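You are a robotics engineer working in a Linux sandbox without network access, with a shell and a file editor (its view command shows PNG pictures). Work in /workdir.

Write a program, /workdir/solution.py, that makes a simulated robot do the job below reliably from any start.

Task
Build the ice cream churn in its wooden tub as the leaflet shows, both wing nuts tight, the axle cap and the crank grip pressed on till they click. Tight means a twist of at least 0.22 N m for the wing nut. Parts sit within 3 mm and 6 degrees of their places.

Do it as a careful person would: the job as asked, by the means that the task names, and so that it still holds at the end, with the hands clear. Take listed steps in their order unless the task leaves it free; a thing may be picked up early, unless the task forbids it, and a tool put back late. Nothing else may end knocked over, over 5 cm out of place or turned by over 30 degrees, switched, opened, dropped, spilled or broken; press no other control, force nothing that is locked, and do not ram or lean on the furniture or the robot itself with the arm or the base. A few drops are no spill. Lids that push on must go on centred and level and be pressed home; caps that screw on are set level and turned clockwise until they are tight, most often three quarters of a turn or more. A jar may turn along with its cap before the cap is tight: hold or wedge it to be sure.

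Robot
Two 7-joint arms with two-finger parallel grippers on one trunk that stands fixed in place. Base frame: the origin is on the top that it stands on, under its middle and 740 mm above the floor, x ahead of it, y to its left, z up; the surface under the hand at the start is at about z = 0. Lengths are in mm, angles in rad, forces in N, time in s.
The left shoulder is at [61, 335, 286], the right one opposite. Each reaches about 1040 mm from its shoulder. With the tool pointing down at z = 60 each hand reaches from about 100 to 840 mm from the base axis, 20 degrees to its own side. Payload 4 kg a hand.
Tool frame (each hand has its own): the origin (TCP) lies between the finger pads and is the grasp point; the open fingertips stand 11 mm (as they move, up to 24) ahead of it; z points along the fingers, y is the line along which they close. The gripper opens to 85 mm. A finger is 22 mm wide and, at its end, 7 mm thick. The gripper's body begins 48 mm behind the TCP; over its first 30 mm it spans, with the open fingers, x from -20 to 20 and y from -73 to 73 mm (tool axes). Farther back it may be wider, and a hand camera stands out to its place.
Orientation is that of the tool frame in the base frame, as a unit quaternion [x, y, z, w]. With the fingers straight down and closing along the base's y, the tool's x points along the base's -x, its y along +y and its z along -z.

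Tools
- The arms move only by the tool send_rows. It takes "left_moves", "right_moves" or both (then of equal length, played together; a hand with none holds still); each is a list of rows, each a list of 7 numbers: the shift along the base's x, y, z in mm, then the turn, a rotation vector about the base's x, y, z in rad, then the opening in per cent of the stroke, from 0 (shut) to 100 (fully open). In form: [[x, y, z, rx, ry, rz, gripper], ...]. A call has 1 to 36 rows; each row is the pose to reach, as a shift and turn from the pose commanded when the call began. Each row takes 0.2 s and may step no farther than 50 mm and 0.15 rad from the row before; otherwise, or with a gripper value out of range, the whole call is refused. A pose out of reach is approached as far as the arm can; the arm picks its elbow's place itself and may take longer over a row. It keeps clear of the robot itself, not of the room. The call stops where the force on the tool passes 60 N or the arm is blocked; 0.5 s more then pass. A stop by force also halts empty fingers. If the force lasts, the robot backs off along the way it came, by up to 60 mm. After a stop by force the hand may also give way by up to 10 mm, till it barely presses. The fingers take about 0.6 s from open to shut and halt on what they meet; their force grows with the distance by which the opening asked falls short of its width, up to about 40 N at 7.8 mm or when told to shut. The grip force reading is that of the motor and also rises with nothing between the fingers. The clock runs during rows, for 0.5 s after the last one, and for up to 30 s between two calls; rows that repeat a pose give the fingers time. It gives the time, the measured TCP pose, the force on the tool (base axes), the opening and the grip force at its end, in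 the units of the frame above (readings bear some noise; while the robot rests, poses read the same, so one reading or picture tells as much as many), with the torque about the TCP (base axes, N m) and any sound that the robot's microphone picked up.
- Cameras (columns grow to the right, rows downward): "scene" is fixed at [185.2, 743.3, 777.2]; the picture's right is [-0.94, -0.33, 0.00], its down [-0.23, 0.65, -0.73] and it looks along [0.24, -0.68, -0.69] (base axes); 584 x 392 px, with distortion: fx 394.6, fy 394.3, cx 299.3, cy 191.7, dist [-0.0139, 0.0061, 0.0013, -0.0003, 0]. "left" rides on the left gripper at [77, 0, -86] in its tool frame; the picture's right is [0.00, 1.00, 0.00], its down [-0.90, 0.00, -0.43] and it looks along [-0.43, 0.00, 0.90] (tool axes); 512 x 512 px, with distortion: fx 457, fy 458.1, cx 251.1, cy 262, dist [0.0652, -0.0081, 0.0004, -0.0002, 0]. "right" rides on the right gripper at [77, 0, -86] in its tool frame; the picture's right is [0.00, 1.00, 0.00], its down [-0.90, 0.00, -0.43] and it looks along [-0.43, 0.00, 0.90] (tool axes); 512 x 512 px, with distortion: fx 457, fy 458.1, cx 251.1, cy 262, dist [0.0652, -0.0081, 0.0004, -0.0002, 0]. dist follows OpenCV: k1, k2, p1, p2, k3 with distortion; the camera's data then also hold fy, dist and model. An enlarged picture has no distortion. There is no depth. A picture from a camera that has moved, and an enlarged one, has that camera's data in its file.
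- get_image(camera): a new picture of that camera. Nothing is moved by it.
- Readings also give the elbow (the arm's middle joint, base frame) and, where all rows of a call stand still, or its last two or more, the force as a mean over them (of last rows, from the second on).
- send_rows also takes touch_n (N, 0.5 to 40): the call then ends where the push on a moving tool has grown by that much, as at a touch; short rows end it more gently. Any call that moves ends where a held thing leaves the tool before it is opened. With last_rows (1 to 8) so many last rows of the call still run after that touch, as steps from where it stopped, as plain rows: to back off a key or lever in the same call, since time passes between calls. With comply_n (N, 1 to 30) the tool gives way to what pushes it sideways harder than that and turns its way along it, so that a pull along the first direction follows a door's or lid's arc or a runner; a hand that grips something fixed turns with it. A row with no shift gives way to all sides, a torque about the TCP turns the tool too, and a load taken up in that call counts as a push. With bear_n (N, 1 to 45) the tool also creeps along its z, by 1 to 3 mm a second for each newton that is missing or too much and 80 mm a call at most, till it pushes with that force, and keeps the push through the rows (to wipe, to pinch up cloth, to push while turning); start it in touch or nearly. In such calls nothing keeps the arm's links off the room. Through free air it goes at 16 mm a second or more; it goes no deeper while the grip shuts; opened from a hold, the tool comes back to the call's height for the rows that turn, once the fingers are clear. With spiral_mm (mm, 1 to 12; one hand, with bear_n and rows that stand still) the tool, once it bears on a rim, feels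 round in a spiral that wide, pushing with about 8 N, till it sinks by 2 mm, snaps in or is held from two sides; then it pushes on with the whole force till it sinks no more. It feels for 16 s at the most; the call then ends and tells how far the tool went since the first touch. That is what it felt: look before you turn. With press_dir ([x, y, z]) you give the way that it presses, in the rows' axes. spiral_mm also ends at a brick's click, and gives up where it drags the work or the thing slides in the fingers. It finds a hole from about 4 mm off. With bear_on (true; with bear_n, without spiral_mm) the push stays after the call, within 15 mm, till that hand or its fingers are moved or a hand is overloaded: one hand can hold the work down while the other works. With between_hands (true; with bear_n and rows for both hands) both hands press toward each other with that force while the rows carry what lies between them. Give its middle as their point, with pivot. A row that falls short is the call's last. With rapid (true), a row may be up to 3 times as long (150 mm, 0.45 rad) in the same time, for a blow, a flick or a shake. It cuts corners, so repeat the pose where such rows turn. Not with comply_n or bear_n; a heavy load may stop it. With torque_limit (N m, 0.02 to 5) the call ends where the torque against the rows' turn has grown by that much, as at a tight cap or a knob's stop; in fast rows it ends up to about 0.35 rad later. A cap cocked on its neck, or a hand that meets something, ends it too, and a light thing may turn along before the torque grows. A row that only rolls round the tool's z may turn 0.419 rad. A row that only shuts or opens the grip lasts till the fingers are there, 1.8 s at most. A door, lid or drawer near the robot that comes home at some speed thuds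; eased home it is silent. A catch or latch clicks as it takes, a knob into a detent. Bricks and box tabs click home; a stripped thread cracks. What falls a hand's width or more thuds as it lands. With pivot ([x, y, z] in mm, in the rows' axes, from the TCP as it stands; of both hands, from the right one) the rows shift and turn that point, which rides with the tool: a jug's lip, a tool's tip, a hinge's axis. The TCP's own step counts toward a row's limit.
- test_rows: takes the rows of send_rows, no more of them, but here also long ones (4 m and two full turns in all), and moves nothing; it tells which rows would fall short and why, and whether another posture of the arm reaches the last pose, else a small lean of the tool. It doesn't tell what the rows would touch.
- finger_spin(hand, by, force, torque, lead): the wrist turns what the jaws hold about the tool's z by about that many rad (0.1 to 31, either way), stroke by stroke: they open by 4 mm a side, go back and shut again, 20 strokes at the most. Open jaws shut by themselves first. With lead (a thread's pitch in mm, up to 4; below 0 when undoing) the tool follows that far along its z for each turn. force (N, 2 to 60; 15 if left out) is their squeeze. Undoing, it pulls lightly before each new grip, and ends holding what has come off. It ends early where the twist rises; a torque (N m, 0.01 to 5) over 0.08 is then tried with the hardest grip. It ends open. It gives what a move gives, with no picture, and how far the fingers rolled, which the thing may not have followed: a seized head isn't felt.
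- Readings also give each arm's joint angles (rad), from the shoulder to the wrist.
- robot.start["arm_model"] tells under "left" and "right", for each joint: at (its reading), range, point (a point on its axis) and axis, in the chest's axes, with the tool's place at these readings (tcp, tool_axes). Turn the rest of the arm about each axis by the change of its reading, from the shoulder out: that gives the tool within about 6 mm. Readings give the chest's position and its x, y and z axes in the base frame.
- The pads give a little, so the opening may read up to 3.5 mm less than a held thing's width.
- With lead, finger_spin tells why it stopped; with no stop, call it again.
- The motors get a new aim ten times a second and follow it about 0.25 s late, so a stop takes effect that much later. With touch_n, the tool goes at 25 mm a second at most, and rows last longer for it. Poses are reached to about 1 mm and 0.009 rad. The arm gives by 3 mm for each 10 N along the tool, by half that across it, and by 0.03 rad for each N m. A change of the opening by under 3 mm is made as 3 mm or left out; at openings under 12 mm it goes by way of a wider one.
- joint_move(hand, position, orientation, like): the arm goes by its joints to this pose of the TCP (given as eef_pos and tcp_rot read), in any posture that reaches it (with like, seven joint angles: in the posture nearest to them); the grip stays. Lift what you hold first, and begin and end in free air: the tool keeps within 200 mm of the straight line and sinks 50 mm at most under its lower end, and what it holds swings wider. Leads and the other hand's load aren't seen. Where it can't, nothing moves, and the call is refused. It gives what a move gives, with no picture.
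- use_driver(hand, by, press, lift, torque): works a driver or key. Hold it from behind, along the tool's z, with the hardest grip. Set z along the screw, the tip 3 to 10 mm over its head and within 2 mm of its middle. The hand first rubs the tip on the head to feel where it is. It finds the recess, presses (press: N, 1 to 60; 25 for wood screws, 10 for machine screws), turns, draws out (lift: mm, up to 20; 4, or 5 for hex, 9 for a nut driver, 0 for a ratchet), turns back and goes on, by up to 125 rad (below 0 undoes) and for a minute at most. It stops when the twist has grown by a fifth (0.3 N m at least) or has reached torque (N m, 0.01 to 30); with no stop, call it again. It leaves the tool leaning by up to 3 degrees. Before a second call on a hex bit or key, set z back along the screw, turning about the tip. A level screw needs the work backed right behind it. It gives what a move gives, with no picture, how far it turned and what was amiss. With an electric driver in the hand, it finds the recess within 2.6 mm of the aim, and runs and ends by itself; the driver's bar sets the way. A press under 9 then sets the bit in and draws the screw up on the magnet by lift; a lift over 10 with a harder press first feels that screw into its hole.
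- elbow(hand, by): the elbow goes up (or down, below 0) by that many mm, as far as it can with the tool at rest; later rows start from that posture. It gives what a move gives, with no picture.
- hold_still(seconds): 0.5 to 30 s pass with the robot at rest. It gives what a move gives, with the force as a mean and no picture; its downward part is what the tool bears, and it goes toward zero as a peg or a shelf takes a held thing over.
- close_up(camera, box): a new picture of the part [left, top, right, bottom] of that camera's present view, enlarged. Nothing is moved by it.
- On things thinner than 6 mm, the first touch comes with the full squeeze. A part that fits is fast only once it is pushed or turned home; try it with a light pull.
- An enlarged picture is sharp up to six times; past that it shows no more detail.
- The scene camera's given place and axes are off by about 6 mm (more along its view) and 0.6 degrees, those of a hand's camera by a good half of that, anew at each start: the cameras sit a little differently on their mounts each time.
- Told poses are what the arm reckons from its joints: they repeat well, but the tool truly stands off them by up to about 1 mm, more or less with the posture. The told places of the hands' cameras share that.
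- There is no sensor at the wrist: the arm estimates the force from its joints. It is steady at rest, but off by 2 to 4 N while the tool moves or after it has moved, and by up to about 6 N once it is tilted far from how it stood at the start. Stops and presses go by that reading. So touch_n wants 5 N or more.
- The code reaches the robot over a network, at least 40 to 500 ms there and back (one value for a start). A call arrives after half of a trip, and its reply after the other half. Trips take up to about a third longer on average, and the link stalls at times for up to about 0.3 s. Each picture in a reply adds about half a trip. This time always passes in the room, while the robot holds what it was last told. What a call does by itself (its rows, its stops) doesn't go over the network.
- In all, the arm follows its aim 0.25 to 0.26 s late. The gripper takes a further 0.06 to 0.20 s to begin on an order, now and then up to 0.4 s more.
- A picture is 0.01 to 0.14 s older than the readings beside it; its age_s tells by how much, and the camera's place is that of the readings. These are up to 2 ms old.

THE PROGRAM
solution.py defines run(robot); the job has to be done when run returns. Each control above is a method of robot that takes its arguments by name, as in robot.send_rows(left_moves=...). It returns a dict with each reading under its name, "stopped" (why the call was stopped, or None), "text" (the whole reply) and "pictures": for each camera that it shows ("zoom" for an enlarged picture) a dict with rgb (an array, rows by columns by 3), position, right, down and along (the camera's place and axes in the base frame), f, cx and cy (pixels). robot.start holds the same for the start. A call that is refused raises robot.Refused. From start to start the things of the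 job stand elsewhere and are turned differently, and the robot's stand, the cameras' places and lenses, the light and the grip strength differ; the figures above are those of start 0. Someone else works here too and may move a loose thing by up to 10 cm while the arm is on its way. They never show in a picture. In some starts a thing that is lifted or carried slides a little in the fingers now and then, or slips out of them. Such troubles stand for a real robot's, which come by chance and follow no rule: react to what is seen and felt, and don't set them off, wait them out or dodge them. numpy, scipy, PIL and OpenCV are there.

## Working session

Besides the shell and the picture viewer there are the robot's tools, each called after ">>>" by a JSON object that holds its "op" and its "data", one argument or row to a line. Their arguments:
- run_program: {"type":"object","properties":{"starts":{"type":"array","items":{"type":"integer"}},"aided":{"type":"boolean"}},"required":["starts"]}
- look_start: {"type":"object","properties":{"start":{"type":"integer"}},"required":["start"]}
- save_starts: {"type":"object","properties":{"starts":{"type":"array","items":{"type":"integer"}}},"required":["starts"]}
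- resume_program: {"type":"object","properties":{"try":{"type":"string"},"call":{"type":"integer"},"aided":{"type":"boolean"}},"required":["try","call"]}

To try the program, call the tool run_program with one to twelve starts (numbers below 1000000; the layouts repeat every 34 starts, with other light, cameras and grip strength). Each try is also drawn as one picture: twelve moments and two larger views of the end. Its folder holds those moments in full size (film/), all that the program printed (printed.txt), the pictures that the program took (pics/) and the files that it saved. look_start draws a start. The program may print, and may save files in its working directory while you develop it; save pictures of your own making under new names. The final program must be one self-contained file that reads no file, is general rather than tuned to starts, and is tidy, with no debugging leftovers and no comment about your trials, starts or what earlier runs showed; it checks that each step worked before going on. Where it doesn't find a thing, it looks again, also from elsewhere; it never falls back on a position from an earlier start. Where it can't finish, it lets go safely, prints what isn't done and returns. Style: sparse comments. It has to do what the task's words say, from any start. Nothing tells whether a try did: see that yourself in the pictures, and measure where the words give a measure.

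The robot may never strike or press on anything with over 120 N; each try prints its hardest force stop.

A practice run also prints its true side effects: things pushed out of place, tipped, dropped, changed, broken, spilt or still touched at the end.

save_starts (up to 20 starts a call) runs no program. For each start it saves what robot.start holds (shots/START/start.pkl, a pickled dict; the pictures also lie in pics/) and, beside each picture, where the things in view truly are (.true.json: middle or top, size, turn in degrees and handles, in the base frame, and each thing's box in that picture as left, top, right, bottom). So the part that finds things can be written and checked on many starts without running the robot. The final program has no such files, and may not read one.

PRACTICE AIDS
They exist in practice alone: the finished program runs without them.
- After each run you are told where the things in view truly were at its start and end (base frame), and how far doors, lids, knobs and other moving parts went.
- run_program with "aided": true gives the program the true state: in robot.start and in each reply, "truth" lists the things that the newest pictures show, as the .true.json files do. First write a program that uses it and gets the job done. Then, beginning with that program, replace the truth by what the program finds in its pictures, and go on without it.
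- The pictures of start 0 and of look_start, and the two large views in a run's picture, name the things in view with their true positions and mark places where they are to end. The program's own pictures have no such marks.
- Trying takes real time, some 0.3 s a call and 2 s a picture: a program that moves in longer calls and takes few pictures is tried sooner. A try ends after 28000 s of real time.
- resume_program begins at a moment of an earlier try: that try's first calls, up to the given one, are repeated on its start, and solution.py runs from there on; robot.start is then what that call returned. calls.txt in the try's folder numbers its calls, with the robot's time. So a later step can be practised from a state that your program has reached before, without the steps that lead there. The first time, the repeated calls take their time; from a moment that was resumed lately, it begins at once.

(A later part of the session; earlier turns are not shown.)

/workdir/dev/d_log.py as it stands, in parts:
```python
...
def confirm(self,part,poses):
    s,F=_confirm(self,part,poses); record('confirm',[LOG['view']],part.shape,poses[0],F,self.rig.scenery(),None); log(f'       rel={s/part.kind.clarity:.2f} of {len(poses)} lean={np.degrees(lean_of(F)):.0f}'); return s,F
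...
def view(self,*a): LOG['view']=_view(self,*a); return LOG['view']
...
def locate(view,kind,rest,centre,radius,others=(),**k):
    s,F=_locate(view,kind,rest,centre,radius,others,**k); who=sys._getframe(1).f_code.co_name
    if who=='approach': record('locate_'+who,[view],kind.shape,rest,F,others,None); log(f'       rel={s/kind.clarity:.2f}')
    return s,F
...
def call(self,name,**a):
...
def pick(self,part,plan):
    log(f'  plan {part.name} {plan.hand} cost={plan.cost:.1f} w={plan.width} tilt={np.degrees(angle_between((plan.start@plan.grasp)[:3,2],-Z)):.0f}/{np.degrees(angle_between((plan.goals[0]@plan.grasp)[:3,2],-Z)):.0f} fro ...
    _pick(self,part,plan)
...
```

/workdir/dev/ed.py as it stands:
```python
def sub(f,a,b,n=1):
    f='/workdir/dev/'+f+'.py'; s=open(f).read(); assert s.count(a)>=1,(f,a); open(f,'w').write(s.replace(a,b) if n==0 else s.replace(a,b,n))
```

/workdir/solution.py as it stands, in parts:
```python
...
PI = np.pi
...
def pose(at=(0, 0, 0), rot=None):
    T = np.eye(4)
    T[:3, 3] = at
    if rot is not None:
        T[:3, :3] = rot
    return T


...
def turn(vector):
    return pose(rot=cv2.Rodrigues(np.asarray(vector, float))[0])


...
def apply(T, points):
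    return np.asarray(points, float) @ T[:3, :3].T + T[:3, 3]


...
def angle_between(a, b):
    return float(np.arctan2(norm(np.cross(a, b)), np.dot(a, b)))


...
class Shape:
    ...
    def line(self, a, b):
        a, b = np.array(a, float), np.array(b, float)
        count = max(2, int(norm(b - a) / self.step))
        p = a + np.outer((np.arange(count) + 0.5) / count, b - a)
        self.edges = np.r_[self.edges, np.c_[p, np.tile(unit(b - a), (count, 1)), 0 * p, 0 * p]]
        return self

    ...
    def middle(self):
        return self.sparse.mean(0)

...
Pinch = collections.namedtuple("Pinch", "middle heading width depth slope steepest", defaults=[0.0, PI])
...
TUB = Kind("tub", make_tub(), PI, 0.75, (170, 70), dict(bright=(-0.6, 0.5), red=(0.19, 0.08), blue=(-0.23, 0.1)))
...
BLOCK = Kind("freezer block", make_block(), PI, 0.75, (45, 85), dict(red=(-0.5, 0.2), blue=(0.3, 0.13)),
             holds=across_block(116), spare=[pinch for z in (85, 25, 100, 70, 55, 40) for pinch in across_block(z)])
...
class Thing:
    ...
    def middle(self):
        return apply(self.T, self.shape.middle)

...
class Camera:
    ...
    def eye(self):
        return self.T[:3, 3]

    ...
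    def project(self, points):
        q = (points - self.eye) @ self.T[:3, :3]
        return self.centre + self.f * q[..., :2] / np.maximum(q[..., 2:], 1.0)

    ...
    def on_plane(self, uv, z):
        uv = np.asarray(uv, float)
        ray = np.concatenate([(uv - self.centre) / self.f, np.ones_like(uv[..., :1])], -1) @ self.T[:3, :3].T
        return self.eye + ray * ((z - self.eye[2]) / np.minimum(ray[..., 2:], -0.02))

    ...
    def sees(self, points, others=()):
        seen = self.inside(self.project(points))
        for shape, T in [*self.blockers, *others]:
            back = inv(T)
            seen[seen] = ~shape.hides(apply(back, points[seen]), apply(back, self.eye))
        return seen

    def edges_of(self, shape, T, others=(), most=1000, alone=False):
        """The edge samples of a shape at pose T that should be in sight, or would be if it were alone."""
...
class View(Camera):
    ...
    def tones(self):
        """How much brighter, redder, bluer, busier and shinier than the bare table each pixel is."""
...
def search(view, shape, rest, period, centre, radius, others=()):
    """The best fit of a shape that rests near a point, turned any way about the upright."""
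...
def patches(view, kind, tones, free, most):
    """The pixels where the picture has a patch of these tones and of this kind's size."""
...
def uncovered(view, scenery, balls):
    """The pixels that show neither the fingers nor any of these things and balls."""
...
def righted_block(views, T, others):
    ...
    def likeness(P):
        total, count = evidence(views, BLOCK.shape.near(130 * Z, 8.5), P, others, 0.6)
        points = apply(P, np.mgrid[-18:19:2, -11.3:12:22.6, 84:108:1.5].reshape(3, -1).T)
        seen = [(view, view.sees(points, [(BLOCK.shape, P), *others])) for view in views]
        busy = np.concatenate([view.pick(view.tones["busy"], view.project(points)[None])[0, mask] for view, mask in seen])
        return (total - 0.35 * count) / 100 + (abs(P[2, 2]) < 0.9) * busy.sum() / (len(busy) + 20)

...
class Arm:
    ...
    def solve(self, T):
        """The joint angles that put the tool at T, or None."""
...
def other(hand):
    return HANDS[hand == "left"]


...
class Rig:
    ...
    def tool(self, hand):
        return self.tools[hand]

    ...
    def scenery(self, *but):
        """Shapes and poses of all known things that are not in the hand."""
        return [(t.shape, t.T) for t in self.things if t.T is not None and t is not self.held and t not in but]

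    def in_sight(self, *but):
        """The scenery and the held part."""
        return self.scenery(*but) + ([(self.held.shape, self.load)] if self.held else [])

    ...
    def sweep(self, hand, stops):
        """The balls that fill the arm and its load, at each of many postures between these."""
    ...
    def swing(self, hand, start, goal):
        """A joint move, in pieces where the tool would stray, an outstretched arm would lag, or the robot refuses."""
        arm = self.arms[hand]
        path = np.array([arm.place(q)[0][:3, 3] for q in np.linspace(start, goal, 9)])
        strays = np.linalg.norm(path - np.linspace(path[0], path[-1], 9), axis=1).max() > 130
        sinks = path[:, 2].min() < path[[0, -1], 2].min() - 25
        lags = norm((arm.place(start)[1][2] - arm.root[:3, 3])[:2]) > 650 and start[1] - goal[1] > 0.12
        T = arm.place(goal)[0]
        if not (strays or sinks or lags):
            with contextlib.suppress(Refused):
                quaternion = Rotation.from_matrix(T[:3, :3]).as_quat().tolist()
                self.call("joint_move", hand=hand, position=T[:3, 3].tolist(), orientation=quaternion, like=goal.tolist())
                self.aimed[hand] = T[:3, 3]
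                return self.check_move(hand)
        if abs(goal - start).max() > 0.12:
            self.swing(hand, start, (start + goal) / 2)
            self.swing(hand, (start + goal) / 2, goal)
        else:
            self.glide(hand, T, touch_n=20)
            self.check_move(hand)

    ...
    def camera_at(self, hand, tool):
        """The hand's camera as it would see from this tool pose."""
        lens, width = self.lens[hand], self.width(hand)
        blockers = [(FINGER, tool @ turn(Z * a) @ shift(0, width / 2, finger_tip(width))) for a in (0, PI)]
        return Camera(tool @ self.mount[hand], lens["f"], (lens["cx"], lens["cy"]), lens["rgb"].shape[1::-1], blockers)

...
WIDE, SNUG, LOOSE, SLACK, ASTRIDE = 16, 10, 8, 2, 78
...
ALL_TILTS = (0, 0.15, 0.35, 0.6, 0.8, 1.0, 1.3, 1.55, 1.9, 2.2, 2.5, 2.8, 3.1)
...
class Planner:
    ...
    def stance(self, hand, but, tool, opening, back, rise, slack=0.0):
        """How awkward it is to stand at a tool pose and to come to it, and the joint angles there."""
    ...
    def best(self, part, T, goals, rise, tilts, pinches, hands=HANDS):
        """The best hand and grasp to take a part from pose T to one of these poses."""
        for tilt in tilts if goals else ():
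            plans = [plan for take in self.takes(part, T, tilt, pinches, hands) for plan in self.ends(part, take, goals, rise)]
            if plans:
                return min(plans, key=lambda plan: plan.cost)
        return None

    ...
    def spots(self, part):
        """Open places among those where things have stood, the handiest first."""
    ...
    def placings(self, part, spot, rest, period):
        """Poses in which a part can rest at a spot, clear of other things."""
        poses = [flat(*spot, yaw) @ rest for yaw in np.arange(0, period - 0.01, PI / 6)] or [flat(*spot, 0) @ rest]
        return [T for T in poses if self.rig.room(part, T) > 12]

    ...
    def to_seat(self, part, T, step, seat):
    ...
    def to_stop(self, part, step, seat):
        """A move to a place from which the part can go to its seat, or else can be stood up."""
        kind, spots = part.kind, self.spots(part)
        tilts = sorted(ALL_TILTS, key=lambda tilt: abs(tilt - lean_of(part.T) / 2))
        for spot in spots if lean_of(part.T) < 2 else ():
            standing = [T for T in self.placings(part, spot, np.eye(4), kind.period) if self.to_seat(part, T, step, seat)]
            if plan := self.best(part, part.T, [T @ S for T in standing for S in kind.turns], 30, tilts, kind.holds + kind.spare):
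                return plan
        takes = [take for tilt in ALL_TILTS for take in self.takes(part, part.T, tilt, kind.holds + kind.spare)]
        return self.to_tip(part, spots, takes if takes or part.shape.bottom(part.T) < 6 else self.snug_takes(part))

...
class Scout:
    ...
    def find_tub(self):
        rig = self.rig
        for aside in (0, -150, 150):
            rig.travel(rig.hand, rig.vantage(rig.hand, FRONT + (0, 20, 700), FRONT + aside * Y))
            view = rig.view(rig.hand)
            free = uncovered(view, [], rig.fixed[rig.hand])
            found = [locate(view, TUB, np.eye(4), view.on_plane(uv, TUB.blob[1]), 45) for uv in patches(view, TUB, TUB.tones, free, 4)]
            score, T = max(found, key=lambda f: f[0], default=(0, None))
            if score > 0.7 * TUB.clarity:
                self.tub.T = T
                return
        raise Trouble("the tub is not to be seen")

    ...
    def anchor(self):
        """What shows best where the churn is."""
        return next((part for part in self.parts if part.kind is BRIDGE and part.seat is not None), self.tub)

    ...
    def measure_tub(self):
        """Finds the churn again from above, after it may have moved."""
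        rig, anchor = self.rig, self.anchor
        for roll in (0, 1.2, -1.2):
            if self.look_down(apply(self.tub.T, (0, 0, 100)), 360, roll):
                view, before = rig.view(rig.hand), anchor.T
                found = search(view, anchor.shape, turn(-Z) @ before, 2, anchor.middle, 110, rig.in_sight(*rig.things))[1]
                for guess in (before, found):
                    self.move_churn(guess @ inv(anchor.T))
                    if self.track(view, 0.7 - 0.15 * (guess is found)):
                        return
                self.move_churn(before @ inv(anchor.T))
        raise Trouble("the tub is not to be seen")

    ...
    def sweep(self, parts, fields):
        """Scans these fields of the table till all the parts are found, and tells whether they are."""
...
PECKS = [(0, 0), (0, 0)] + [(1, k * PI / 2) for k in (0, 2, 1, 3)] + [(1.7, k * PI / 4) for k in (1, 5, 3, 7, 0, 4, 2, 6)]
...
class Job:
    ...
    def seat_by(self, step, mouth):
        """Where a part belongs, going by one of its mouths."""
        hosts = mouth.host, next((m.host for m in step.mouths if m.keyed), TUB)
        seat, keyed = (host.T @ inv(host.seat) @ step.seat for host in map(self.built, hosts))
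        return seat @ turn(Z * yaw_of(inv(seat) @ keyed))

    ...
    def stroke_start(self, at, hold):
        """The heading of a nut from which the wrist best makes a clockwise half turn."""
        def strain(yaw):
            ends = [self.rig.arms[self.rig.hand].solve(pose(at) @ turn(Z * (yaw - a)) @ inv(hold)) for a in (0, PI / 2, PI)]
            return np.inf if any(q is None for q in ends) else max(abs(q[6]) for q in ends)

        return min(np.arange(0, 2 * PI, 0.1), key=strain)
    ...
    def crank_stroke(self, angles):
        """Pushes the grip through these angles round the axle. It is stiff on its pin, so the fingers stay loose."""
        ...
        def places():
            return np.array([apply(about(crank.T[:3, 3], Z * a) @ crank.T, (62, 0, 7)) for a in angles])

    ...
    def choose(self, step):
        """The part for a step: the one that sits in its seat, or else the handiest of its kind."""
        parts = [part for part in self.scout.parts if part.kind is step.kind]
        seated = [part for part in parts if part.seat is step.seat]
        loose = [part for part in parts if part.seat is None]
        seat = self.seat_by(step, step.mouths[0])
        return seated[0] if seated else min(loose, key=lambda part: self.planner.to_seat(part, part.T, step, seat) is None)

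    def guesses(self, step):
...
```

```bash
cd /workdir; cat dev/p2_shape.py dev/p5_arm.py; cat dev/build.sh dev/ed.py; which black flake8 pyflakes pycodestyle ruff 2>/dev/null; python3 -c "import pyflakes" 
```

```text
# ---------------------------------------------------------------- shapes

class Raster:
    """A plane figure, slightly shrunk, for quick inside tests."""

    def __init__(self, outline, holes=(), cell=0.25):
        self.low, self.cell = outline.min(0) - 1.0, cell
        size = ((outline.max(0) + 1.0 - self.low) / cell).astype(int) + 1
        mask = np.zeros(size[::-1], np.uint8)
        for ring, value in [(outline, 1)] + [(h, 0) for h in holes]:
            cv2.fillPoly(mask, [np.round((ring - self.low) / cell).astype(np.int32)], value)
        self.mask = cv2.erode(mask, np.ones((3, 3), np.uint8)) > 0

    def holds(self, u, v):
        i = np.clip((u - self.low[0]) / self.cell + 0.5, 0, self.mask.shape[1] - 1).astype(int)
        j = np.clip((v - self.low[1]) / self.cell + 0.5, 0, self.mask.shape[0] - 1).astype(int)
        return self.mask[j, i]


class Shape:
    """The solids of a part and the edges that a camera can see of it.

    An edge sample is a row: a point, the tangent there, and for a rounded edge the normals
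    of its two faces, as such an edge shows only where just one of them is turned to the eye.
    """

    def __init__(self, step):
        self.step = step
        self.edges = np.zeros((0, 12))
        self.walls = np.zeros((0, 6))
        self.solids = []
        self.skin = np.zeros((0, 3))

    def outline(self, ring, z, frame=np.eye(4), between=np.zeros((2, 2))):
        """Adds an anticlockwise outline at height z; a rounded one lies between two (outward, upward) slopes."""
        p, t = spaced(np.r_[ring, ring[:1]], self.step)
        t = raised(t, 0) @ frame[:3, :3].T
        normals = [up * np.cross(t, frame[:3, 2]) - out * frame[:3, 2] for out, up in between]
        self.edges = np.r_[self.edges, np.hstack([apply(frame, raised(p, z)), t, *normals])]
        return self

    def line(self, a, b):
        a, b = np.array(a, float), np.array(b, float)
        count = max(2, int(norm(b - a) / self.step))
        p = a + np.outer((np.arange(count) + 0.5) / count, b - a)
        self.edges = np.r_[self.edges, np.c_[p, np.tile(unit(b - a), (count, 1)), 0 * p, 0 * p]]
        return self

    def prism(self, ring, z0, z1, holes=(), faces="tb", frame=np.eye(4)):
        """Adds an upright prism, with the edges of its top, bottom or vertical corners."""
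        raster, back = Raster(ring, holes), inv(frame)

        def solid(p):
            q = apply(back, p)
            return raster.holds(q[..., 0], q[..., 1]) & (q[..., 2] > z0 + 0.3) & (q[..., 2] < z1 - 0.3)

        self.solids.append(solid)
        rim = np.r_[ring, spaced(np.r_[ring, ring[:1]], 1.5 * self.step)[0]]
        skin = [raised(rim, z) for z in np.linspace(z0, z1, int((z1 - z0) / self.step / 1.5) + 2)]
        grid = np.mgrid[tuple(map(slice, ring.min(0), ring.max(0), [2 * self.step] * 2))].reshape(2, -1).T
        skin.append(raised(grid[raster.holds(*grid.T)], z1))
        self.skin = np.r_[self.skin, apply(frame, np.concatenate(skin))]
        for face, z in (("b", z0), ("t", z1)):
            if face in faces:
                for edge in (ring, *holes):
                    self.outline(edge, z, frame)
        if "v" in faces:
            for p in ring:
                self.line(apply(frame, [*p, z0]), apply(frame, [*p, z1]))
        return self

    def lathe(self, profile, rings=(), at=(0, 0), walls=None, soft=()):
        """Adds a turned solid; its (r, z) profile runs up the outside and down the inside."""
        profile = np.array(profile, float)
        raster = Raster(np.where(profile * (1, 0) + (0, 1) > 0, profile, -1.0))
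        self.solids.append(lambda p: raster.holds(np.hypot(p[..., 0] - at[0], p[..., 1] - at[1]), p[..., 2]))
        for r, z in np.r_[profile, spaced(profile, 1.5 * self.step)[0]]:
            self.skin = np.r_[self.skin, raised(spaced(circle(r + 0.01, at), 1.5 * self.step)[0], z)]
        for r, z in profile[list(rings)]:
            self.outline(circle(r, at), z)
        for k in soft:
            self.outline(circle(profile[k, 0], at), profile[k, 1], between=np.diff(profile[k - 1:k + 2], axis=0))
        for k, (a, b) in enumerate(zip(profile, profile[1:])):
            if b[1] - a[1] > 1.5 and a[0] > 0 and (walls is None or k in walls):
                count = max(1, round(norm(b - a) / self.step))
                for s in (np.arange(count) + 0.5) / count:
                    self.walls = np.r_[self.walls, [[*at, *(a + s * (b - a)), *unit(b - a)]]]
        return self

    def box(self):
        return np.array([self.skin.min(0), self.skin.max(0)])

    def tree(self):
        return cKDTree(self.skin)

    def sparse(self):
        """A few points that are spread over the whole surface."""
        picked, apart = [], np.full(len(self.skin), np.inf)
        while apart.max() > 5 and len(picked) < 150:
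            picked.append(self.skin[apart.argmax()])
            apart = np.minimum(apart, np.linalg.norm(self.skin - picked[-1], axis=1))
        return np.array(picked)

    def middle(self):
        return self.sparse.mean(0)

    def extent(self):
        return np.linalg.norm(self.sparse - self.middle, axis=1).max()

    def hull(self):
        return ConvexHull(self.skin - self.middle).equations

    def bottom(self, T):
        return (self.skin @ T[2, :3]).min() + T[2, 3]

    def grounded(self, T):
        """The same pose, raised or lowered till the shape touches the table."""
        return shift(z=-self.bottom(T)) @ T

    def settled(self, T):
        """The pose in which the shape comes to rest on the table when it is let go at T."""
        down = -T[2, :3]
        for _ in range(12):
            down = self.hull[np.argmin(self.hull[:, :3] @ down / self.hull[:, 3]), :3]
        return self.grounded(about(apply(T, self.middle), swing(T[:3, :3] @ down, -Z)) @ T)

    def near(self, point, radius):
        """The same solids, with only the edges round a point."""
        piece = copy.copy(self)
        piece.edges = self.edges[np.linalg.norm(self.edges[:, :3] - point, axis=1) < radius]
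        x, y, r, z = self.walls.T[:4]
        piece.walls = self.walls[np.hypot(np.hypot(x - point[0], y - point[1]) + r, z - point[2]) < radius]
        return piece

    def samples(self, eye):
        """All edge samples, with the contours of turned solids as seen from the eye."""
        x, y, r, z, dr, dz = self.walls.T
        dx, dy = eye[0] - x, eye[1] - y
        cos = (r + dr / dz * (eye[2] - z)) / np.maximum(np.hypot(dx, dy), 1e-6)
        facing = ((eye - self.edges[:, None, :3]) * self.edges[:, 6:].reshape(-1, 2, 3)).sum(2)
        rows = [self.edges[facing.prod(1) <= 0, :6]]
        for side in (1, -1):
            a = np.arctan2(dy, dx) + side * np.arccos(np.clip(cos, -1, 1))
            c, s = np.cos(a), np.sin(a)
            contour = np.c_[x + r * c, y + r * s, z, dr * c, dr * s, dz]
            rows.append(contour[abs(cos) < 0.9])
        return np.concatenate(rows)

    def hides(self, points, eye):
        """Which points have this shape between them and the eye."""
        low, high = self.box
        ray = unit(eye - points) + 1e-9
        a, b = (low - points) / ray, (high - points) / ray
        near, far = np.maximum(np.minimum(a, b).max(1), 0.8), np.maximum(a, b).min(1)
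        hit = np.flatnonzero(near < far)
        hidden = np.zeros(len(points), bool)
        if len(hit):
            count = int(np.clip((far - near)[hit].max() / 0.8, 2, 120))
            s = near[hit, None] + (far - near)[hit, None] * np.linspace(0, 1, count) ** 1.5
            p = points[hit, None] + ray[hit, None] * s[..., None]
            for solid in self.solids:
                hidden[hit] |= solid(p).any(1)
        return hidden


# ---------------------------------------------------------------- the arms

class Arm:
    """Kinematics of one arm, which works with its elbow straight up."""

    def __init__(self, hand, start):
        model = start["arm_model"][hand]
        chest = pose(start["chest position"], np.transpose(start["chest axes"]))
        self.points = apply(chest, model["point"])
        self.axes = unit(model["axis"]) @ chest[:3, :3].T
        self.tool = chest @ pose(model["tcp"], Rotation.from_matrix(np.transpose(model["tool_axes"])).as_matrix())
        for k in reversed(range(7)):
            back = self.joint(k, -model["at"][k])
            self.points[k + 1:] = apply(back, self.points[k + 1:])
            self.axes[k + 1:] = self.axes[k + 1:] @ back[:3, :3].T
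            self.tool = back @ self.tool
        self.low, self.high = np.transpose(model["range"]) + np.outer((1, -1), JOINT_MARGINS)
        self.root = flat(*self.points[0, :2], heading(self.axes[1]) - PI / 2, self.points[1, 2])
        self.signs = np.sign((self.axes @ self.root[:3, :3])[range(7), (2, 1, 2, 1, 2, 1, 2)])
        self.upper, self.fore, self.reach = np.diff([*self.points[1::2, 2], self.tool[2, 3]])
        self.offset = apply(inv(self.root), self.tool[:3, 3])[1]

    def joint(self, k, angle):
        T = turn(self.axes[k] * angle)
        T[:3, 3] = self.points[k] - T[:3, :3] @ self.points[k]
        return T

    def place(self, q):
        """The tool's pose, and where shoulder, elbow and wrist are."""
        T, bends = np.eye(4), []
        for k in range(7):
            T = T @ self.joint(k, q[k])
            if k % 2:
                bends.append(apply(T, self.points[k]))
        return T @ self.tool, bends

    def solve(self, T):
        """The joint angles that put the tool at T, or None."""
        x, y, z = apply(inv(self.root), T[:3, 3] - self.reach * T[:3, 2])
        out = np.sqrt(max(x * x + y * y - self.offset ** 2, 0))
        cos = (out * out + z * z - self.upper ** 2 - self.fore ** 2) / (2 * self.upper * self.fore)
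        if out < 80 or abs(cos) > 1:
            return None
        bearing, elbow = np.arctan2(y, x) - np.arctan2(self.offset, out), np.arccos(cos)
        lean = np.arctan2(out, z) - np.arctan2(self.fore * np.sin(elbow), self.upper + self.fore * cos)
        forearm = self.root @ turn(Z * bearing) @ turn(Y * (lean + elbow))
        R = forearm[:3, :3].T @ T[:3, :3] @ self.tool[:3, :3].T @ self.root[:3, :3]
        s = 1 if R[0, 2] > -0.3 * abs(R[1, 2]) else -1
        wrist = np.arctan2(s * R[1, 2], s * R[0, 2]), s * np.arccos(min(R[2, 2], 1)), np.arctan2(s * R[2, 1], -s * R[2, 0])
        q = self.signs * (bearing, lean, 0, elbow, *wrist)
        return q if (q > self.low).all() and (q < self.high).all() and abs(q[5]) > 0.2 else None


JOINT_MARGINS = (0.1, 0.1, 0.1, 0.1, 0.1, 0.08, 0.2)
#!/bin/bash
# usage: dev/build.sh [extra files appended]
cd /workdir; cat dev/p[0-9]*.py "$@" > solution.py; python3 -m py_compile solution.py && wc -l solution.py
def sub(f,a,b,n=1):
    f='/workdir/dev/'+f+'.py'; s=open(f).read(); assert s.count(a)>=1,(f,a); open(f,'w').write(s.replace(a,b) if n==0 else s.replace(a,b,n))Traceback (most recent call last):
  File "<string>", line 1, in <module>
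    import pyflakes
ModuleNotFoundError: No module named 'pyflakes'
```

```bash
cd /workdir; cp -r dev old/dev_ctx14a; awk 'length>120 {print FILENAME":"FNR": "$0}' dev/p[0-9]*.py | sed 's#dev/##'
```

```text
p3_parts.py:116:         s.line((-11.5, 43.15 * side, -25.5), (-11.5, 43.15 * side, 6.5)).line((-8, 42.35 * side, 9.85), (8, 42.35 * side, 9.85))
p3_parts.py:117:         s.line((11, 44.35 * side, -25.5), (11, 44.35 * side, 6.5)).line((11.6, 44.6 * side, -26.95), (11.6, 49.6 * side, -26.95))
p3_parts.py:173:              holds=[Pinch((0, 0, 16), 0, 28, 5.2)], spare=[Pinch((0, 0, 24), 0, 28, 8.5), Pinch((42.5, 0, -4), 0, 3, 5)])
p3_parts.py:196:     """One part: its pose where that is known, its seat in the tub once it is built in, and where it was seen in error."""
p4_view.py:314:     """The score and pose of a part that rests near a point; one with no symmetry as it lies is turned within the sweep."""
p4_view.py:327:     marks = np.array([view.pick(mask, view.project(grid.reshape(len(grid), -1, 3))) for view, mask in zip(views, masks)])
p4_view.py:380:         busy = np.concatenate([view.pick(view.tones["busy"], view.project(points)[None])[0, mask] for view, mask in seen])
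p5_arm.py:50:         wrist = np.arctan2(s * R[1, 2], s * R[0, 2]), s * np.arccos(min(R[2, 2], 1)), np.arctan2(s * R[2, 1], -s * R[2, 0])
p6_rig.py:213:                 self.call("joint_move", hand=hand, position=T[:3, 3].tolist(), orientation=quaternion, like=goal.tolist())
p7_plan.py:31: Plan = collections.namedtuple("Plan", "cost hand width grasp start goals extra slack skew", defaults=[WIDE, SLACK, np.eye(4)])
p7_plan.py:96:         return 3 * strain + 0.3 * max(0, 12 - gap) + 2 * angle_between(tool[:3, 2], -Z) + 12 * abs(tool[2, 1]) + 4 * failures, q
p7_plan.py:110:                 starts = [(S, grasp, self.stance(hand, [part], S @ grasp, pinch.width + WIDE, 45, 30)) for S, grasp in grasps]
p7_plan.py:130:             if stance := self.stance(hand, [part], plan.start @ plan.skew @ plan.grasp, plan.width + SNUG, 45, 30, 2 * SLACK):
p7_plan.py:138:                 yield plan._replace(cost=plan.cost + stance[0] + 0.3 * abs(stance[1] - start).max(), goals=[goal, *goals])
p7_plan.py:143:             plans = [plan for take in self.takes(part, T, tilt, pinches, hands) for plan in self.ends(part, take, goals, rise)]
p7_plan.py:202:             standing = [T for T in self.placings(part, spot, np.eye(4), kind.period) if self.to_seat(part, T, step, seat)]
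p7_plan.py:203:             if plan := self.best(part, part.T, [T @ S for T in standing for S in kind.turns], 30, tilts, kind.holds + kind.spare):
p7_plan.py:222:                 plans = sorted(self.ends(part, take, self.placings(part, spot, T, 2 * PI), 30), key=lambda plan: plan.cost)
p7_plan.py:237:         moves = itertools.product(drags, np.arange(-12, 13) * PI / 12) if abs(middle[2] - 46) < 6 > abs(can.T[2, 3] - 46) else ()
p8_scout.py:37:         options = sorted(itertools.product((0, 0.15, 0.35, 0.55, 0.75), hands), key=lambda o: o[0] + 0.3 * (o[1] != rig.hand))
p8_scout.py:52:             found = [locate(view, TUB, np.eye(4), view.on_plane(uv, TUB.blob[1]), 45) for uv in patches(view, TUB, TUB.tones, free, 4)]
p8_scout.py:121:                 found = search(view, anchor.shape, turn(-Z) @ before, 2, anchor.middle, 110, rig.in_sight(*rig.things))[1]
p8_scout.py:134:         found = [locate(view, kind, T, apply(T, kind.shape.middle), 5 + 3 * (len(poses) > 1), others, strict=True) for T in poses]
p8_scout.py:150:                 found = [locate(view, kind, rest, view.on_plane(uv, z), radius, others) for rest, z in zip(rests, heights)]
p8_scout.py:154:             score, T = max((self.confirm(part, poses) for _, poses in places[:4]), key=lambda f: f[0], default=(0, None))
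p8_scout.py:187:                 apart = [min([0.45] + [angle_between(sight, known) for _, known, _ in chosen]) for _, sight, _ in options]
p8_scout.py:199:         loose = [(*part.middle, part.shape.extent + 25) for part in self.parts if part.seat is None and part.T is not None]
p8_scout.py:216:         guesses = [locate(view, kind, rest, centre, 12 + extent / 3, others)[1] for view in views[:2] for rest in kind.rests]
p8_scout.py:224:         masks = [np.maximum(uncovered(view, [], loose), 1 - uncovered(view, [(TUB.shape, self.tub.T)], loose[:0])) * change
p8_scout.py:252:         searches = [lambda: self.sweep([part], [(near, 380, 0), (near, 380, 1.5)]), lambda: self.search_churn(part, guesses)]
p9_job.py:4: PECKS = [(0, 0), (0, 0)] + [(1, k * PI / 2) for k in (0, 2, 1, 3)] + [(1.7, k * PI / 4) for k in (1, 5, 3, 7, 0, 4, 2, 6)]
p9_job.py:48:         if len(second.edges_of(part.shape, T, others)) > 25 and second.score(part.shape, T, others) < 0.35 * kind.clarity:
p9_job.py:185:                 merit += rig.camera_at(hand, look).sees(points, [(rig.held.shape, look @ rig.hold), *rig.scenery(host)]).mean()
p9_job.py:306:             ends = [self.rig.arms[self.rig.hand].solve(pose(at) @ turn(Z * (yaw - a)) @ inv(hold)) for a in (0, PI / 2, PI)]
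p9_job.py:427:                 self.crank_stroke(np.concatenate([np.linspace(a, b, int(abs(b - a) / 0.1) + 2) for a, b in zip(stops, stops[1:])]))
p9_job.py:446:         ways = itertools.product((0, 0.3, -0.3, 0.6, -0.6), (0, 0.25, -0.25, 0.5, -0.5), (rig.hand, other(rig.hand)), (0, PI))
p9_job.py:504:         return seated[0] if seated else min(loose, key=lambda part: self.planner.to_seat(part, part.T, step, seat) is None)
```

```bash
cd /workdir; cat > /tmp/e.py <<'E'
from ed import sub
sub('p3_parts', '''    for side in (1, -1):
        s.line((-11.5, 43.15 * side, -25.5), (-11.5, 43.15 * side, 6.5)).line((-8, 42.35 * side, 9.85), (8, 42.35 * side, 9.85))
        s.line((11, 44.35 * side, -25.5), (11, 44.35 * side, 6.5)).line((11.6, 44.6 * side, -26.95), (11.6, 49.6 * side, -26.95))
''', '''    ends = np.array([[(-11.5, 43.15, -25.5), (-11.5, 43.15, 6.5)], [(-8, 42.35, 9.85), (8, 42.35, 9.85)],
                     [(11, 44.35, -25.5), (11, 44.35, 6.5)], [(11.6, 44.6, -26.95), (11.6, 49.6, -26.95)]])
    for a, b in (*ends, *ends * (1, -1, 1)):
        s.line(a, b)
''')
sub('p3_parts', '''28, 5.2)], spare=[Pinch((0, 0, 24)''', '''28, 5.2)],
             spare=[Pinch((0, 0, 24)''')
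sub('p3_parts', '''"""One part: its pose where that is known, its seat in the tub once it is built in, and where it was seen in error."""''',
 '''"""One part: its pose if that is known, its seat in the tub once it is built in, and where it was seen in error."""''')
sub('p4_view', '''"""The score and pose of a part that rests near a point; one with no symmetry as it lies is turned within the sweep."""''',
 '''"""The score and pose of a part that rests near a point; one that lies with no symmetry turns within the sweep."""''')
sub('p4_view', '''    marks = np.array([view.pick(mask, view.project(grid.reshape(len(grid), -1, 3))) for view, mask in zip(views, masks)])
    marks = marks.reshape(-1, *grid.shape[:3])
''', '''    marks = [view.pick(mask, view.project(grid.reshape(len(grid), -1, 3))) for view, mask in zip(views, masks)]
    marks = np.reshape(marks, (-1, *grid.shape[:3]))
''')
sub('p4_view', '''        seen = [(view, view.sees(points, [(BLOCK.shape, P), *others])) for view in views]
        busy = np.concatenate([view.pick(view.tones["busy"], view.project(points)[None])[0, mask] for view, mask in seen])
''', '''        seen = [(v, v.sees(points, [(BLOCK.shape, P), *others])) for v in views]
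        busy = np.concatenate([v.pick(v.tones["busy"], v.project(points)[None])[0, mask] for v, mask in seen])
''')
sub('p5_arm', '''        wrist = np.arctan2(s * R[1, 2], s * R[0, 2]), s * np.arccos(min(R[2, 2], 1)), np.arctan2(s * R[2, 1], -s * R[2, 0])
        q = self.signs * (bearing, lean, 0, elbow, *wrist)
''', '''        twist, roll = np.arctan2(s * R[1, 2], s * R[0, 2]), np.arctan2(s * R[2, 1], -s * R[2, 0])
        q = self.signs * (bearing, lean, 0, elbow, twist, s * np.arccos(min(R[2, 2], 1)), roll)
''')
sub('p6_rig', '''                quaternion = Rotation.from_matrix(T[:3, :3]).as_quat().tolist()
                self.call("joint_move", hand=hand, position=T[:3, 3].tolist(), orientation=quaternion, like=goal.tolist())
''', '''                at, quaternion = T[:3, 3].tolist(), Rotation.from_matrix(T[:3, :3]).as_quat().tolist()
                self.call("joint_move", hand=hand, position=at, orientation=quaternion, like=goal.tolist())
''')
sub('p7_plan', '''extra slack skew", defaults=''', '''extra slack skew",
                              defaults=''')
sub('p7_plan', '''        return 3 * strain + 0.3 * max(0, 12 - gap) + 2 * angle_between(tool[:3, 2], -Z) + 12 * abs(tool[2, 1]) + 4 * failures, q
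''', '''        slant = 2 * angle_between(tool[:3, 2], -Z) + 12 * abs(tool[2, 1])
        return 3 * strain + 0.3 * max(0, 12 - gap) + slant + 4 * failures, q
''')
sub('p7_plan', '''                starts = [(S, grasp, self.stance(hand, [part], S @ grasp, pinch.width + WIDE, 45, 30)) for S, grasp in grasps]
''', '''                starts = [(S, G, self.stance(hand, [part], S @ G, pinch.width + WIDE, 45, 30)) for S, G in grasps]
''')
sub('p7_plan', '''            if stance := self.stance(hand, [part], plan.start @ plan.skew @ plan.grasp, plan.width + SNUG, 45, 30, 2 * SLACK):
''', '''            tool = plan.start @ plan.skew @ plan.grasp
            if stance := self.stance(hand, [part], tool, plan.width + SNUG, 45, 30, 2 * SLACK):
''')
sub('p7_plan', '''                yield plan._replace(cost=plan.cost + stance[0] + 0.3 * abs(stance[1] - start).max(), goals=[goal, *goals])
''', '''                cost = plan.cost + stance[0] + 0.3 * abs(stance[1] - start).max()
                yield plan._replace(cost=cost, goals=[goal, *goals])
''')
sub('p7_plan', '''            plans = [plan for take in self.takes(part, T, tilt, pinches, hands) for plan in self.ends(part, take, goals, rise)]
            if plans:
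''', '''            takes = self.takes(part, T, tilt, pinches, hands)
            if plans := [plan for take in takes for plan in self.ends(part, take, goals, rise)]:
''')
sub('p7_plan', '''        kind, spots = part.kind, self.spots(part)
''', '''        kind, pinches, spots = part.kind, part.kind.holds + part.kind.spare, self.spots(part)
''')
sub('p7_plan', '''            standing = [T for T in self.placings(part, spot, np.eye(4), kind.period) if self.to_seat(part, T, step, seat)]
            if plan := self.best(part, part.T, [T @ S for T in standing for S in kind.turns], 30, tilts, kind.holds + kind.spare):
                return plan
        takes = [take for tilt in ALL_TILTS for take in self.takes(part, part.T, tilt, kind.holds + kind.spare)]
''', '''            standing = self.placings(part, spot, np.eye(4), kind.period)
            goals = [T @ S for T in standing if self.to_seat(part, T, step, seat) for S in kind.turns]
            if plan := self.best(part, part.T, goals, 30, tilts, pinches):
                return plan
        takes = [take for tilt in ALL_TILTS for take in self.takes(part, part.T, tilt, pinches)]
''')
sub('p7_plan', '''                plans = sorted(self.ends(part, take, self.placings(part, spot, T, 2 * PI), 30), key=lambda plan: plan.cost)
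                if plans:
''', '''                goals = self.placings(part, spot, T, 2 * PI)
                if plans := sorted(self.ends(part, take, goals, 30), key=lambda plan: plan.cost):
''')
sub('p7_plan', '''        moves = itertools.product(drags, np.arange(-12, 13) * PI / 12) if abs(middle[2] - 46) < 6 > abs(can.T[2, 3] - 46) else ()
''', '''        lies_flat = max(abs(middle[2] - 46), abs(can.T[2, 3] - 46)) < 6
        moves = itertools.product(drags, np.arange(-12, 13) * PI / 12) if lies_flat else ()
''')
sub('p8_scout', '''        options = sorted(itertools.product((0, 0.15, 0.35, 0.55, 0.75), hands), key=lambda o: o[0] + 0.3 * (o[1] != rig.hand))
        for back, hand in options:
''', '''        options = itertools.product((0, 0.15, 0.35, 0.55, 0.75), hands)
        for back, hand in sorted(options, key=lambda option: option[0] + 0.3 * (option[1] != rig.hand)):
''')
sub('p8_scout', '''            free = uncovered(view, [], rig.fixed[rig.hand])
            found = [locate(view, TUB, np.eye(4), view.on_plane(uv, TUB.blob[1]), 45) for uv in patches(view, TUB, TUB.tones, free, 4)]
''', '''            pixels = patches(view, TUB, TUB.tones, uncovered(view, [], rig.fixed[rig.hand]), 4)
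            found = [locate(view, TUB, np.eye(4), view.on_plane(uv, TUB.blob[1]), 45) for uv in pixels]
''')
sub('p8_scout', '''                view, before = rig.view(rig.hand), anchor.T
                found = search(view, anchor.shape, turn(-Z) @ before, 2, anchor.middle, 110, rig.in_sight(*rig.things))[1]
''', '''                view, before, held = rig.view(rig.hand), anchor.T, rig.in_sight(*rig.things)
                found = search(view, anchor.shape, turn(-Z) @ before, 2, anchor.middle, 110, held)[1]
''')
sub('p8_scout', '''        found = [locate(view, kind, T, apply(T, kind.shape.middle), 5 + 3 * (len(poses) > 1), others, strict=True) for T in poses]
''', '''        radius = 8 if len(poses) > 1 else 5
        found = [locate(view, kind, T, apply(T, kind.shape.middle), radius, others, strict=True) for T in poses]
''')
sub('p8_scout', '''                found = [locate(view, kind, rest, view.on_plane(uv, z), radius, others) for rest, z in zip(rests, heights)]
''', '''                found = [locate(view, kind, T, view.on_plane(uv, z), radius, others) for T, z in zip(rests, heights)]
''')
sub('p8_scout', '''            score, T = max((self.confirm(part, poses) for _, poses in places[:4]), key=lambda f: f[0], default=(0, None))
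''', '''            confirmed = [self.confirm(part, poses) for _, poses in places[:4]]
            score, T = max(confirmed, key=lambda f: f[0], default=(0, None))
''')
sub('p8_scout', '''                apart = [min([0.45] + [angle_between(sight, known) for _, known, _ in chosen]) for _, sight, _ in options]
''', '''                apart = [min([0.45] + [angle_between(option[1], known[1]) for known in chosen]) for option in options]
''')
sub('p8_scout', '''        loose = [(*part.middle, part.shape.extent + 25) for part in self.parts if part.seat is None and part.T is not None]
''', '''        loose = [(*p.middle, p.shape.extent + 25) for p in self.parts if p.seat is None and p.T is not None]
''')
sub('p8_scout', '''        guesses = [locate(view, kind, rest, centre, 12 + extent / 3, others)[1] for view in views[:2] for rest in kind.rests]
''', '''        guesses = [locate(view, kind, T, centre, 12 + extent / 3, others)[1] for view in views[:2] for T in kind.rests]
''')
sub('p8_scout', '''        masks = [np.maximum(uncovered(view, [], loose), 1 - uncovered(view, [(TUB.shape, self.tub.T)], loose[:0])) * change
''', '''        tub = [(TUB.shape, self.tub.T)]
        masks = [np.maximum(uncovered(view, [], loose), 1 - uncovered(view, tub, loose[:0])) * change
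''')
sub('p8_scout', '''(near, 380, 1.5)]), lambda: self.search_churn''', '''(near, 380, 1.5)]),
                    lambda: self.search_churn''')
sub('p9_job', '''PECKS = [(0, 0), (0, 0)] + [(1, k * PI / 2) for k in (0, 2, 1, 3)] + [(1.7, k * PI / 4) for k in (1, 5, 3, 7, 0, 4, 2, 6)]
''', '''PECKS = [(0, 0), (0, 0)] + [(1, k * PI / 2) for k in (0, 2, 1, 3)]
PECKS += [(1.7, k * PI / 4) for k in (1, 5, 3, 7, 0, 4, 2, 6)]
''')
sub('p9_job', '''        if len(second.edges_of(part.shape, T, others)) > 25 and second.score(part.shape, T, others) < 0.35 * kind.clarity:
''', '''        in_view = len(second.edges_of(part.shape, T, others)) > 25
        if in_view and second.score(part.shape, T, others) < 0.35 * kind.clarity:
''')
sub('p9_job', '''                merit += rig.camera_at(hand, look).sees(points, [(rig.held.shape, look @ rig.hold), *rig.scenery(host)]).mean()
''', '''                blockers = [(rig.held.shape, look @ rig.hold), *rig.scenery(host)]
                merit += rig.camera_at(hand, look).sees(points, blockers).mean()
''')
sub('p9_job', '''        def strain(yaw):
            ends = [self.rig.arms[self.rig.hand].solve(pose(at) @ turn(Z * (yaw - a)) @ inv(hold)) for a in (0, PI / 2, PI)]
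''', '''        def strain(yaw):
            arm = self.rig.arms[self.rig.hand]
            ends = [arm.solve(pose(at) @ turn(Z * (yaw - a)) @ inv(hold)) for a in (0, PI / 2, PI)]
''')
sub('p9_job', '''            try:
                self.crank_stroke(np.concatenate([np.linspace(a, b, int(abs(b - a) / 0.1) + 2) for a, b in zip(stops, stops[1:])]))
''', '''            legs = [np.linspace(a, b, int(abs(b - a) / 0.1) + 2) for a, b in zip(stops, stops[1:])]
            try:
                self.crank_stroke(np.concatenate(legs))
''')
sub('p9_job', '''        ways = itertools.product((0, 0.3, -0.3, 0.6, -0.6), (0, 0.25, -0.25, 0.5, -0.5), (rig.hand, other(rig.hand)), (0, PI))
''', '''        hands = rig.hand, other(rig.hand)
        ways = itertools.product((0, 0.3, -0.3, 0.6, -0.6), (0, 0.25, -0.25, 0.5, -0.5), hands, (0, PI))
''')
sub('p9_job', '''        seated = [part for part in parts if part.seat is step.seat]
        loose = [part for part in parts if part.seat is None]
        seat = self.seat_by(step, step.mouths[0])
        return seated[0] if seated else min(loose, key=lambda part: self.planner.to_seat(part, part.T, step, seat) is None)
''', '''        if seated := [part for part in parts if part.seat is step.seat]:
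            return seated[0]
        loose, seat = [part for part in parts if part.seat is None], self.seat_by(step, step.mouths[0])
        return min(loose, key=lambda part: self.planner.to_seat(part, part.T, step, seat) is None)
''')
E
cd dev; PYTHONPATH=. python3 /tmp/e.py; cd ..; awk 'length>120 {print FILENAME":"FNR": "$0}' dev/p[0-9]*.py | sed 's#dev/##'; dev/build.sh; cat > /tmp/lint.py <<'E'
import ast,re,sys,builtins,symtable
src=open('/workdir/solution.py').read(); t=ast.parse(src)
words=re.findall(r'\w+',src)
import collections; c=collections.Counter(words)
for n in ast.walk(t):
    if isinstance(n,(ast.FunctionDef,ast.ClassDef)) and c[n.name]<2 and not n.name.startswith('__') and n.name!='run': print('unused def',n.name)
    if isinstance(n,ast.FunctionDef):
        st={x.id for x in ast.walk(n) if isinstance(x,ast.Name) and isinstance(x.ctx,ast.Store)}|{a.arg for a in n.args.args}
        ld={x.id for x in ast.walk(n) if isinstance(x,ast.Name) and isinstance(x.ctx,ast.Load)}
        u=st-ld-{'_','self'}
        if u: print('unused local',n.name,u)
top=symtable.symtable(src,'s','exec'); G={s.get_name() for s in top.get_symbols() if s.is_assigned() or s.is_imported() or s.is_namespace()}
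def walk(s):
    for x in s.get_symbols():
        if x.is_global() and x.get_name() not in G and not hasattr(builtins,x.get_name()): print('undefined',s.get_name(),x.get_name())
    for k in s.get_children(): walk(k)
walk(top)
for g in G:
    if c[g]<2 and g!='run': print('unused global',g)
E
python3 /tmp/lint.py; cat dev/d_log.py | head -120
```

```text
2496 solution.py

# ---- dev logging
import inspect, traceback
LOG=dict(n=0,job=None,truth={})
_out=open('log.txt','w')
def log(*a): _out.write(' '.join(map(str,a))+'\n'); _out.flush()
def overlay(v,items,others=(),im=None):
    im=v.rgb.copy() if im is None else im
    for sh,T,col in items:
        rows=v.edges_of(sh,T,others); uv,n=v.trace(rows,T)
        for p in uv: cv2.circle(im,tuple(np.round(p*16).astype(int)),12,col,-1,cv2.LINE_AA,4)
    return im
def caller():
    f=sys._getframe(2)
    while f.f_code.co_name in('call','rows','glide','lower','set_fingers','_call','roll','check_move','<genexpr>'): f=f.f_back
    return f.f_code.co_name
import sys
def name_of(shape): return [k.name for k in TRUTH_NAMES.values() if k.shape.solids is shape.solids][0].replace(' ','')
def truth_of(shape,T):
    c=[(norm(np.array(t['centre'])-apply(T,k.shape.box.mean(0))),np.array(t['centre'])-apply(T,k.shape.box.mean(0)),t) for t in LOG.get('last',[]) for k in [TRUTH_NAMES.get(t['name'])] if k and k.shape.solids is shape.solids]
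    if not c: return ''
    _,d,t=min(c,key=lambda x:x[0]); return f'true-est={d.round(1)} yaw={t["yaw"]} tilt={t["tilt"]}'
def pack(v): return dict(png=cv2.imencode('.jpg',v.rgb,[1,95])[1],f=v.f,centre=v.centre,T=v.T,fingers=[b[1] for b in v.blockers])
def record(who,views,shape,T,F,others,frame):
    fr=pose(T[:3,3]) if frame is None else frame
    d=inv(fr)@F@inv(T)@fr; LOG['n']+=1
    v=views[-1]; name=name_of(shape)
    log(f'   [{LOG["n"]}] {who} {name} d={show(d).round(1)} sc={v.score(shape,T,others):.2f}>{v.score(shape,F,others):.2f}/{len(v.edges_of(shape,F,others))} at {show(F).round(1)}',truth_of(shape,F))
    cv2.imwrite(f'dbg{LOG["n"]:03d}_{who}_{name}.jpg',overlay(v,[(shape,F,(0,255,0))],others)[...,::-1])
    pickle.dump(dict(who=who,views=[pack(v) for v in views],T=T,F=F,name=name,frame=frame,truth=LOG.get('last'),others=[(name_of(s),P) for s,P in others]),open(f'dbg{LOG["n"]:03d}.pkl','wb'))
_refine=refine
def refine(views,shape,T,sigma,reach=3.0,others=(),frame=None):
    F=_refine(views,shape,T,sigma,reach,others,frame)
    f=sys._getframe(1); who=f.f_code.co_name
    if who not in ('search','locate','pinpoint','fit_hold','fitted','fit_anyhow','<listcomp>','<genexpr>'): record(who,views,shape,T,F,others,frame)
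    return F
_fit_hold=fit_hold
def fit_hold(view,shape,T,frame):
    s,F=_fit_hold(view,shape,T,frame); record('measure_hold',[view],shape,T,F,(),frame); return s,F
_confirm=Scout.confirm
def confirm(self,part,poses):
    s,F=_confirm(self,part,poses); record('confirm',[LOG['view']],part.shape,poses[0],F,self.rig.scenery(),None); log(f'       rel={s/part.kind.clarity:.2f} of {len(poses)} lean={np.degrees(lean_of(F)):.0f}'); return s,F
Scout.confirm=confirm
_view=Rig.view
def view(self,*a): LOG['view']=_view(self,*a); return LOG['view']
Rig.view=view
_locate=locate
def locate(view,kind,rest,centre,radius,others=(),**k):
    s,F=_locate(view,kind,rest,centre,radius,others,**k); who=sys._getframe(1).f_code.co_name
    if who=='approach': record('locate_'+who,[view],kind.shape,rest,F,others,None); log(f'       rel={s/kind.clarity:.2f}')
    return s,F
_pinpoint=pinpoint
def pinpoint(view,shape,T,point,yaws,others):
    s,F=_pinpoint(view,shape,T,point,yaws,others); record('pinpoint',[view],shape,T,F,others,pose(point)); return s,F
_note=Rig.note
def note(self,r):
    _note(self,r)
    if getattr(self,'things',None) is None or 'last' not in LOG: LOG['last']=r.get('truth',[])
Rig.note=note
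_call=Rig.call
def call(self,name,**a):
    held=self.held
    try: return _call(self,name,**a)
    finally:
        r=self.now
        h=a.get('hand') or ('left' if 'left_moves' in a else 'right')
        if name!='joint_move' or r['stopped'] or held or r.get('heard'):
            opts={k:v for k,v in a.items() if not k.endswith('moves') and k!='hand'} if name!='joint_move' else 'J'
            last=np.round(a[h+'_moves'][-1],1)[[0,1,2,5]].tolist() if h+'_moves' in a else ''
            part=f' part={self.load[:3,3].round(1)}' if held else f' tcp={self.tool(h)[:3,3].round(1)}'
            who=caller()
            tq=f' M={r[h+"_ft_torque"][2]} q={np.round(r[h+"_joint angles"],1)[[2,6]]}' if who in('tighten','feels_tight','start_thread') else ''
            log(f'{r["time"]:.0f} #{self.robot.n} {who} {h[0]} {last} {opts or ""}{part} F={r[h+"_wrist_force"]} w={r[h+"_grip_width"]}{tq} {(r["stopped"] or "").split(";")[0].split("): ")[-1]} {r.get("heard") or ""}')
Rig.call=call
_calibrate=calibrate
def calibrate(*a):
    m,T=_calibrate(*a); log('   calibrate',len(a[0]),show(m),show(T),truth_of(TUB.shape,T)); return m,T
_report=report
def report(t):
    LOG['t']=LOG.get('t',0)+1
    if LOG['t']>16: log('!! too many'); raise SystemExit
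    _report(f'[{LOG["job"].rig.now["time"]:.0f}s] {t}'); log('!! TROUBLE',type(t).__name__,t,[f.name for f in traceback.extract_tb(t.__traceback__)][-4:])
_scan=Scout.scan
def scan(self,parts):
    t=time.process_time(); log('  scan',self.rig.hand,self.rig.tool(self.rig.hand)[:3,3].round(),len(parts)); _scan(self,parts)
    log('  scanned',round(time.process_time()-t,1),'s; missing',[p.name for p in parts if p.T is None])
Scout.scan=scan
_pick=Job.pick
def pick(self,part,plan):
    log(f'  plan {part.name} {plan.hand} cost={plan.cost:.1f} w={plan.width} tilt={np.degrees(angle_between((plan.start@plan.grasp)[:3,2],-Z)):.0f}/{np.degrees(angle_between((plan.goals[0]@plan.grasp)[:3,2],-Z)):.0f} from {show(plan.start).round()} to {show(plan.goals[0]).round()} cpu={time.process_time():.0f}')
    _pick(self,part,plan)
Job.pick=pick
def packl(v): return dict(pack(v),png=cv2.imencode('.png',v.rgb)[1])
_id=Scout.identify
def identify(self,part,views,centre,guesses):
    t=time.process_time(); who=sys._getframe(1).f_code.co_name
    ok=_id(self,part,views,centre,guesses); res=sorted(LOG['fa'],key=lambda f:-f[0]*(1+part.credit(f[2])/part.kind.clarity)); others=self.rig.scenery(part); LOG['n']+=1; T=res[0][2]
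    log(f'   [{LOG["n"]}] identify/{who} {part.name} ok={ok} seed={centre.round()} rank={res[0][0]:.1f} rel={res[0][1]/part.kind.clarity:.2f} at {show(T).round(1)} lean={np.degrees(lean_of(T)):.0f}',truth_of(part.shape,T),f'{time.process_time()-t:.0f}s')
    rows=[np.hstack([overlay(v,[(part.shape,T,(0,255,0))],others) for v in views])]
    mv=LOG.get('mv') if who=='search_churn' else None
    if mv: rows.append(np.hstack([np.uint8(v.rgb*(0.3+0.7*m[...,None])) for v,m in zip(*mv)]))
    cv2.imwrite(f'fm{LOG["n"]:03d}.jpg',np.vstack(rows)[...,::-1])
    pickle.dump(dict(name=name_of(part.shape),who=who,views=mv and list(map(packl,mv[0])),masks=mv and [np.uint8(255*m) for m in mv[1]],close=list(map(packl,views)),seed=centre,guesses=list(guesses),last=part.last_seen,F=T,truth=None,truth2=LOG.get('last'),others=[(name_of(s),P) for s,P in others],ground=self.tub.T),open(f'fm{LOG["n"]:03d}.pkl','wb'))
    return ok
Scout.identify=identify
_fa=fit_anyhow
def fit_anyhow(*a): LOG['fa']=_fa(*a); return LOG['fa']
_mp=marked_places
def marked_places(views,masks,*a):
    LOG['mv']=views,masks; res=list(_mp(views,masks,*a)); LOG['n']+=1; log(f'   [{LOG["n"]}] marked',np.round(res).tolist())
    cv2.imwrite(f'mk{LOG["n"]:03d}.jpg',np.hstack([np.uint8(v.rgb*(0.3+0.7*m[...,None])) for v,m in zip(views,masks)])[...,::-1]); return res
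_bm=Scout.brightness_of_mouth
def brightness_of_mouth(self,can,T): r=_bm(self,can,T); log('   identify end',apply(T,128*Z).round(),round(float(r),2)); return r
Scout.brightness_of_mouth=brightness_of_mouth
_ev=evidence
def evidence(views,shape,T,others,*a):
    r=_ev(views,shape,T,others,*a)
    if sys._getframe(2).f_code.co_name=='review': log(f'   evidence {name_of(shape)} {r[0]/r[1]:.3f} n={r[1]}')
    return r
class Proxy:
```

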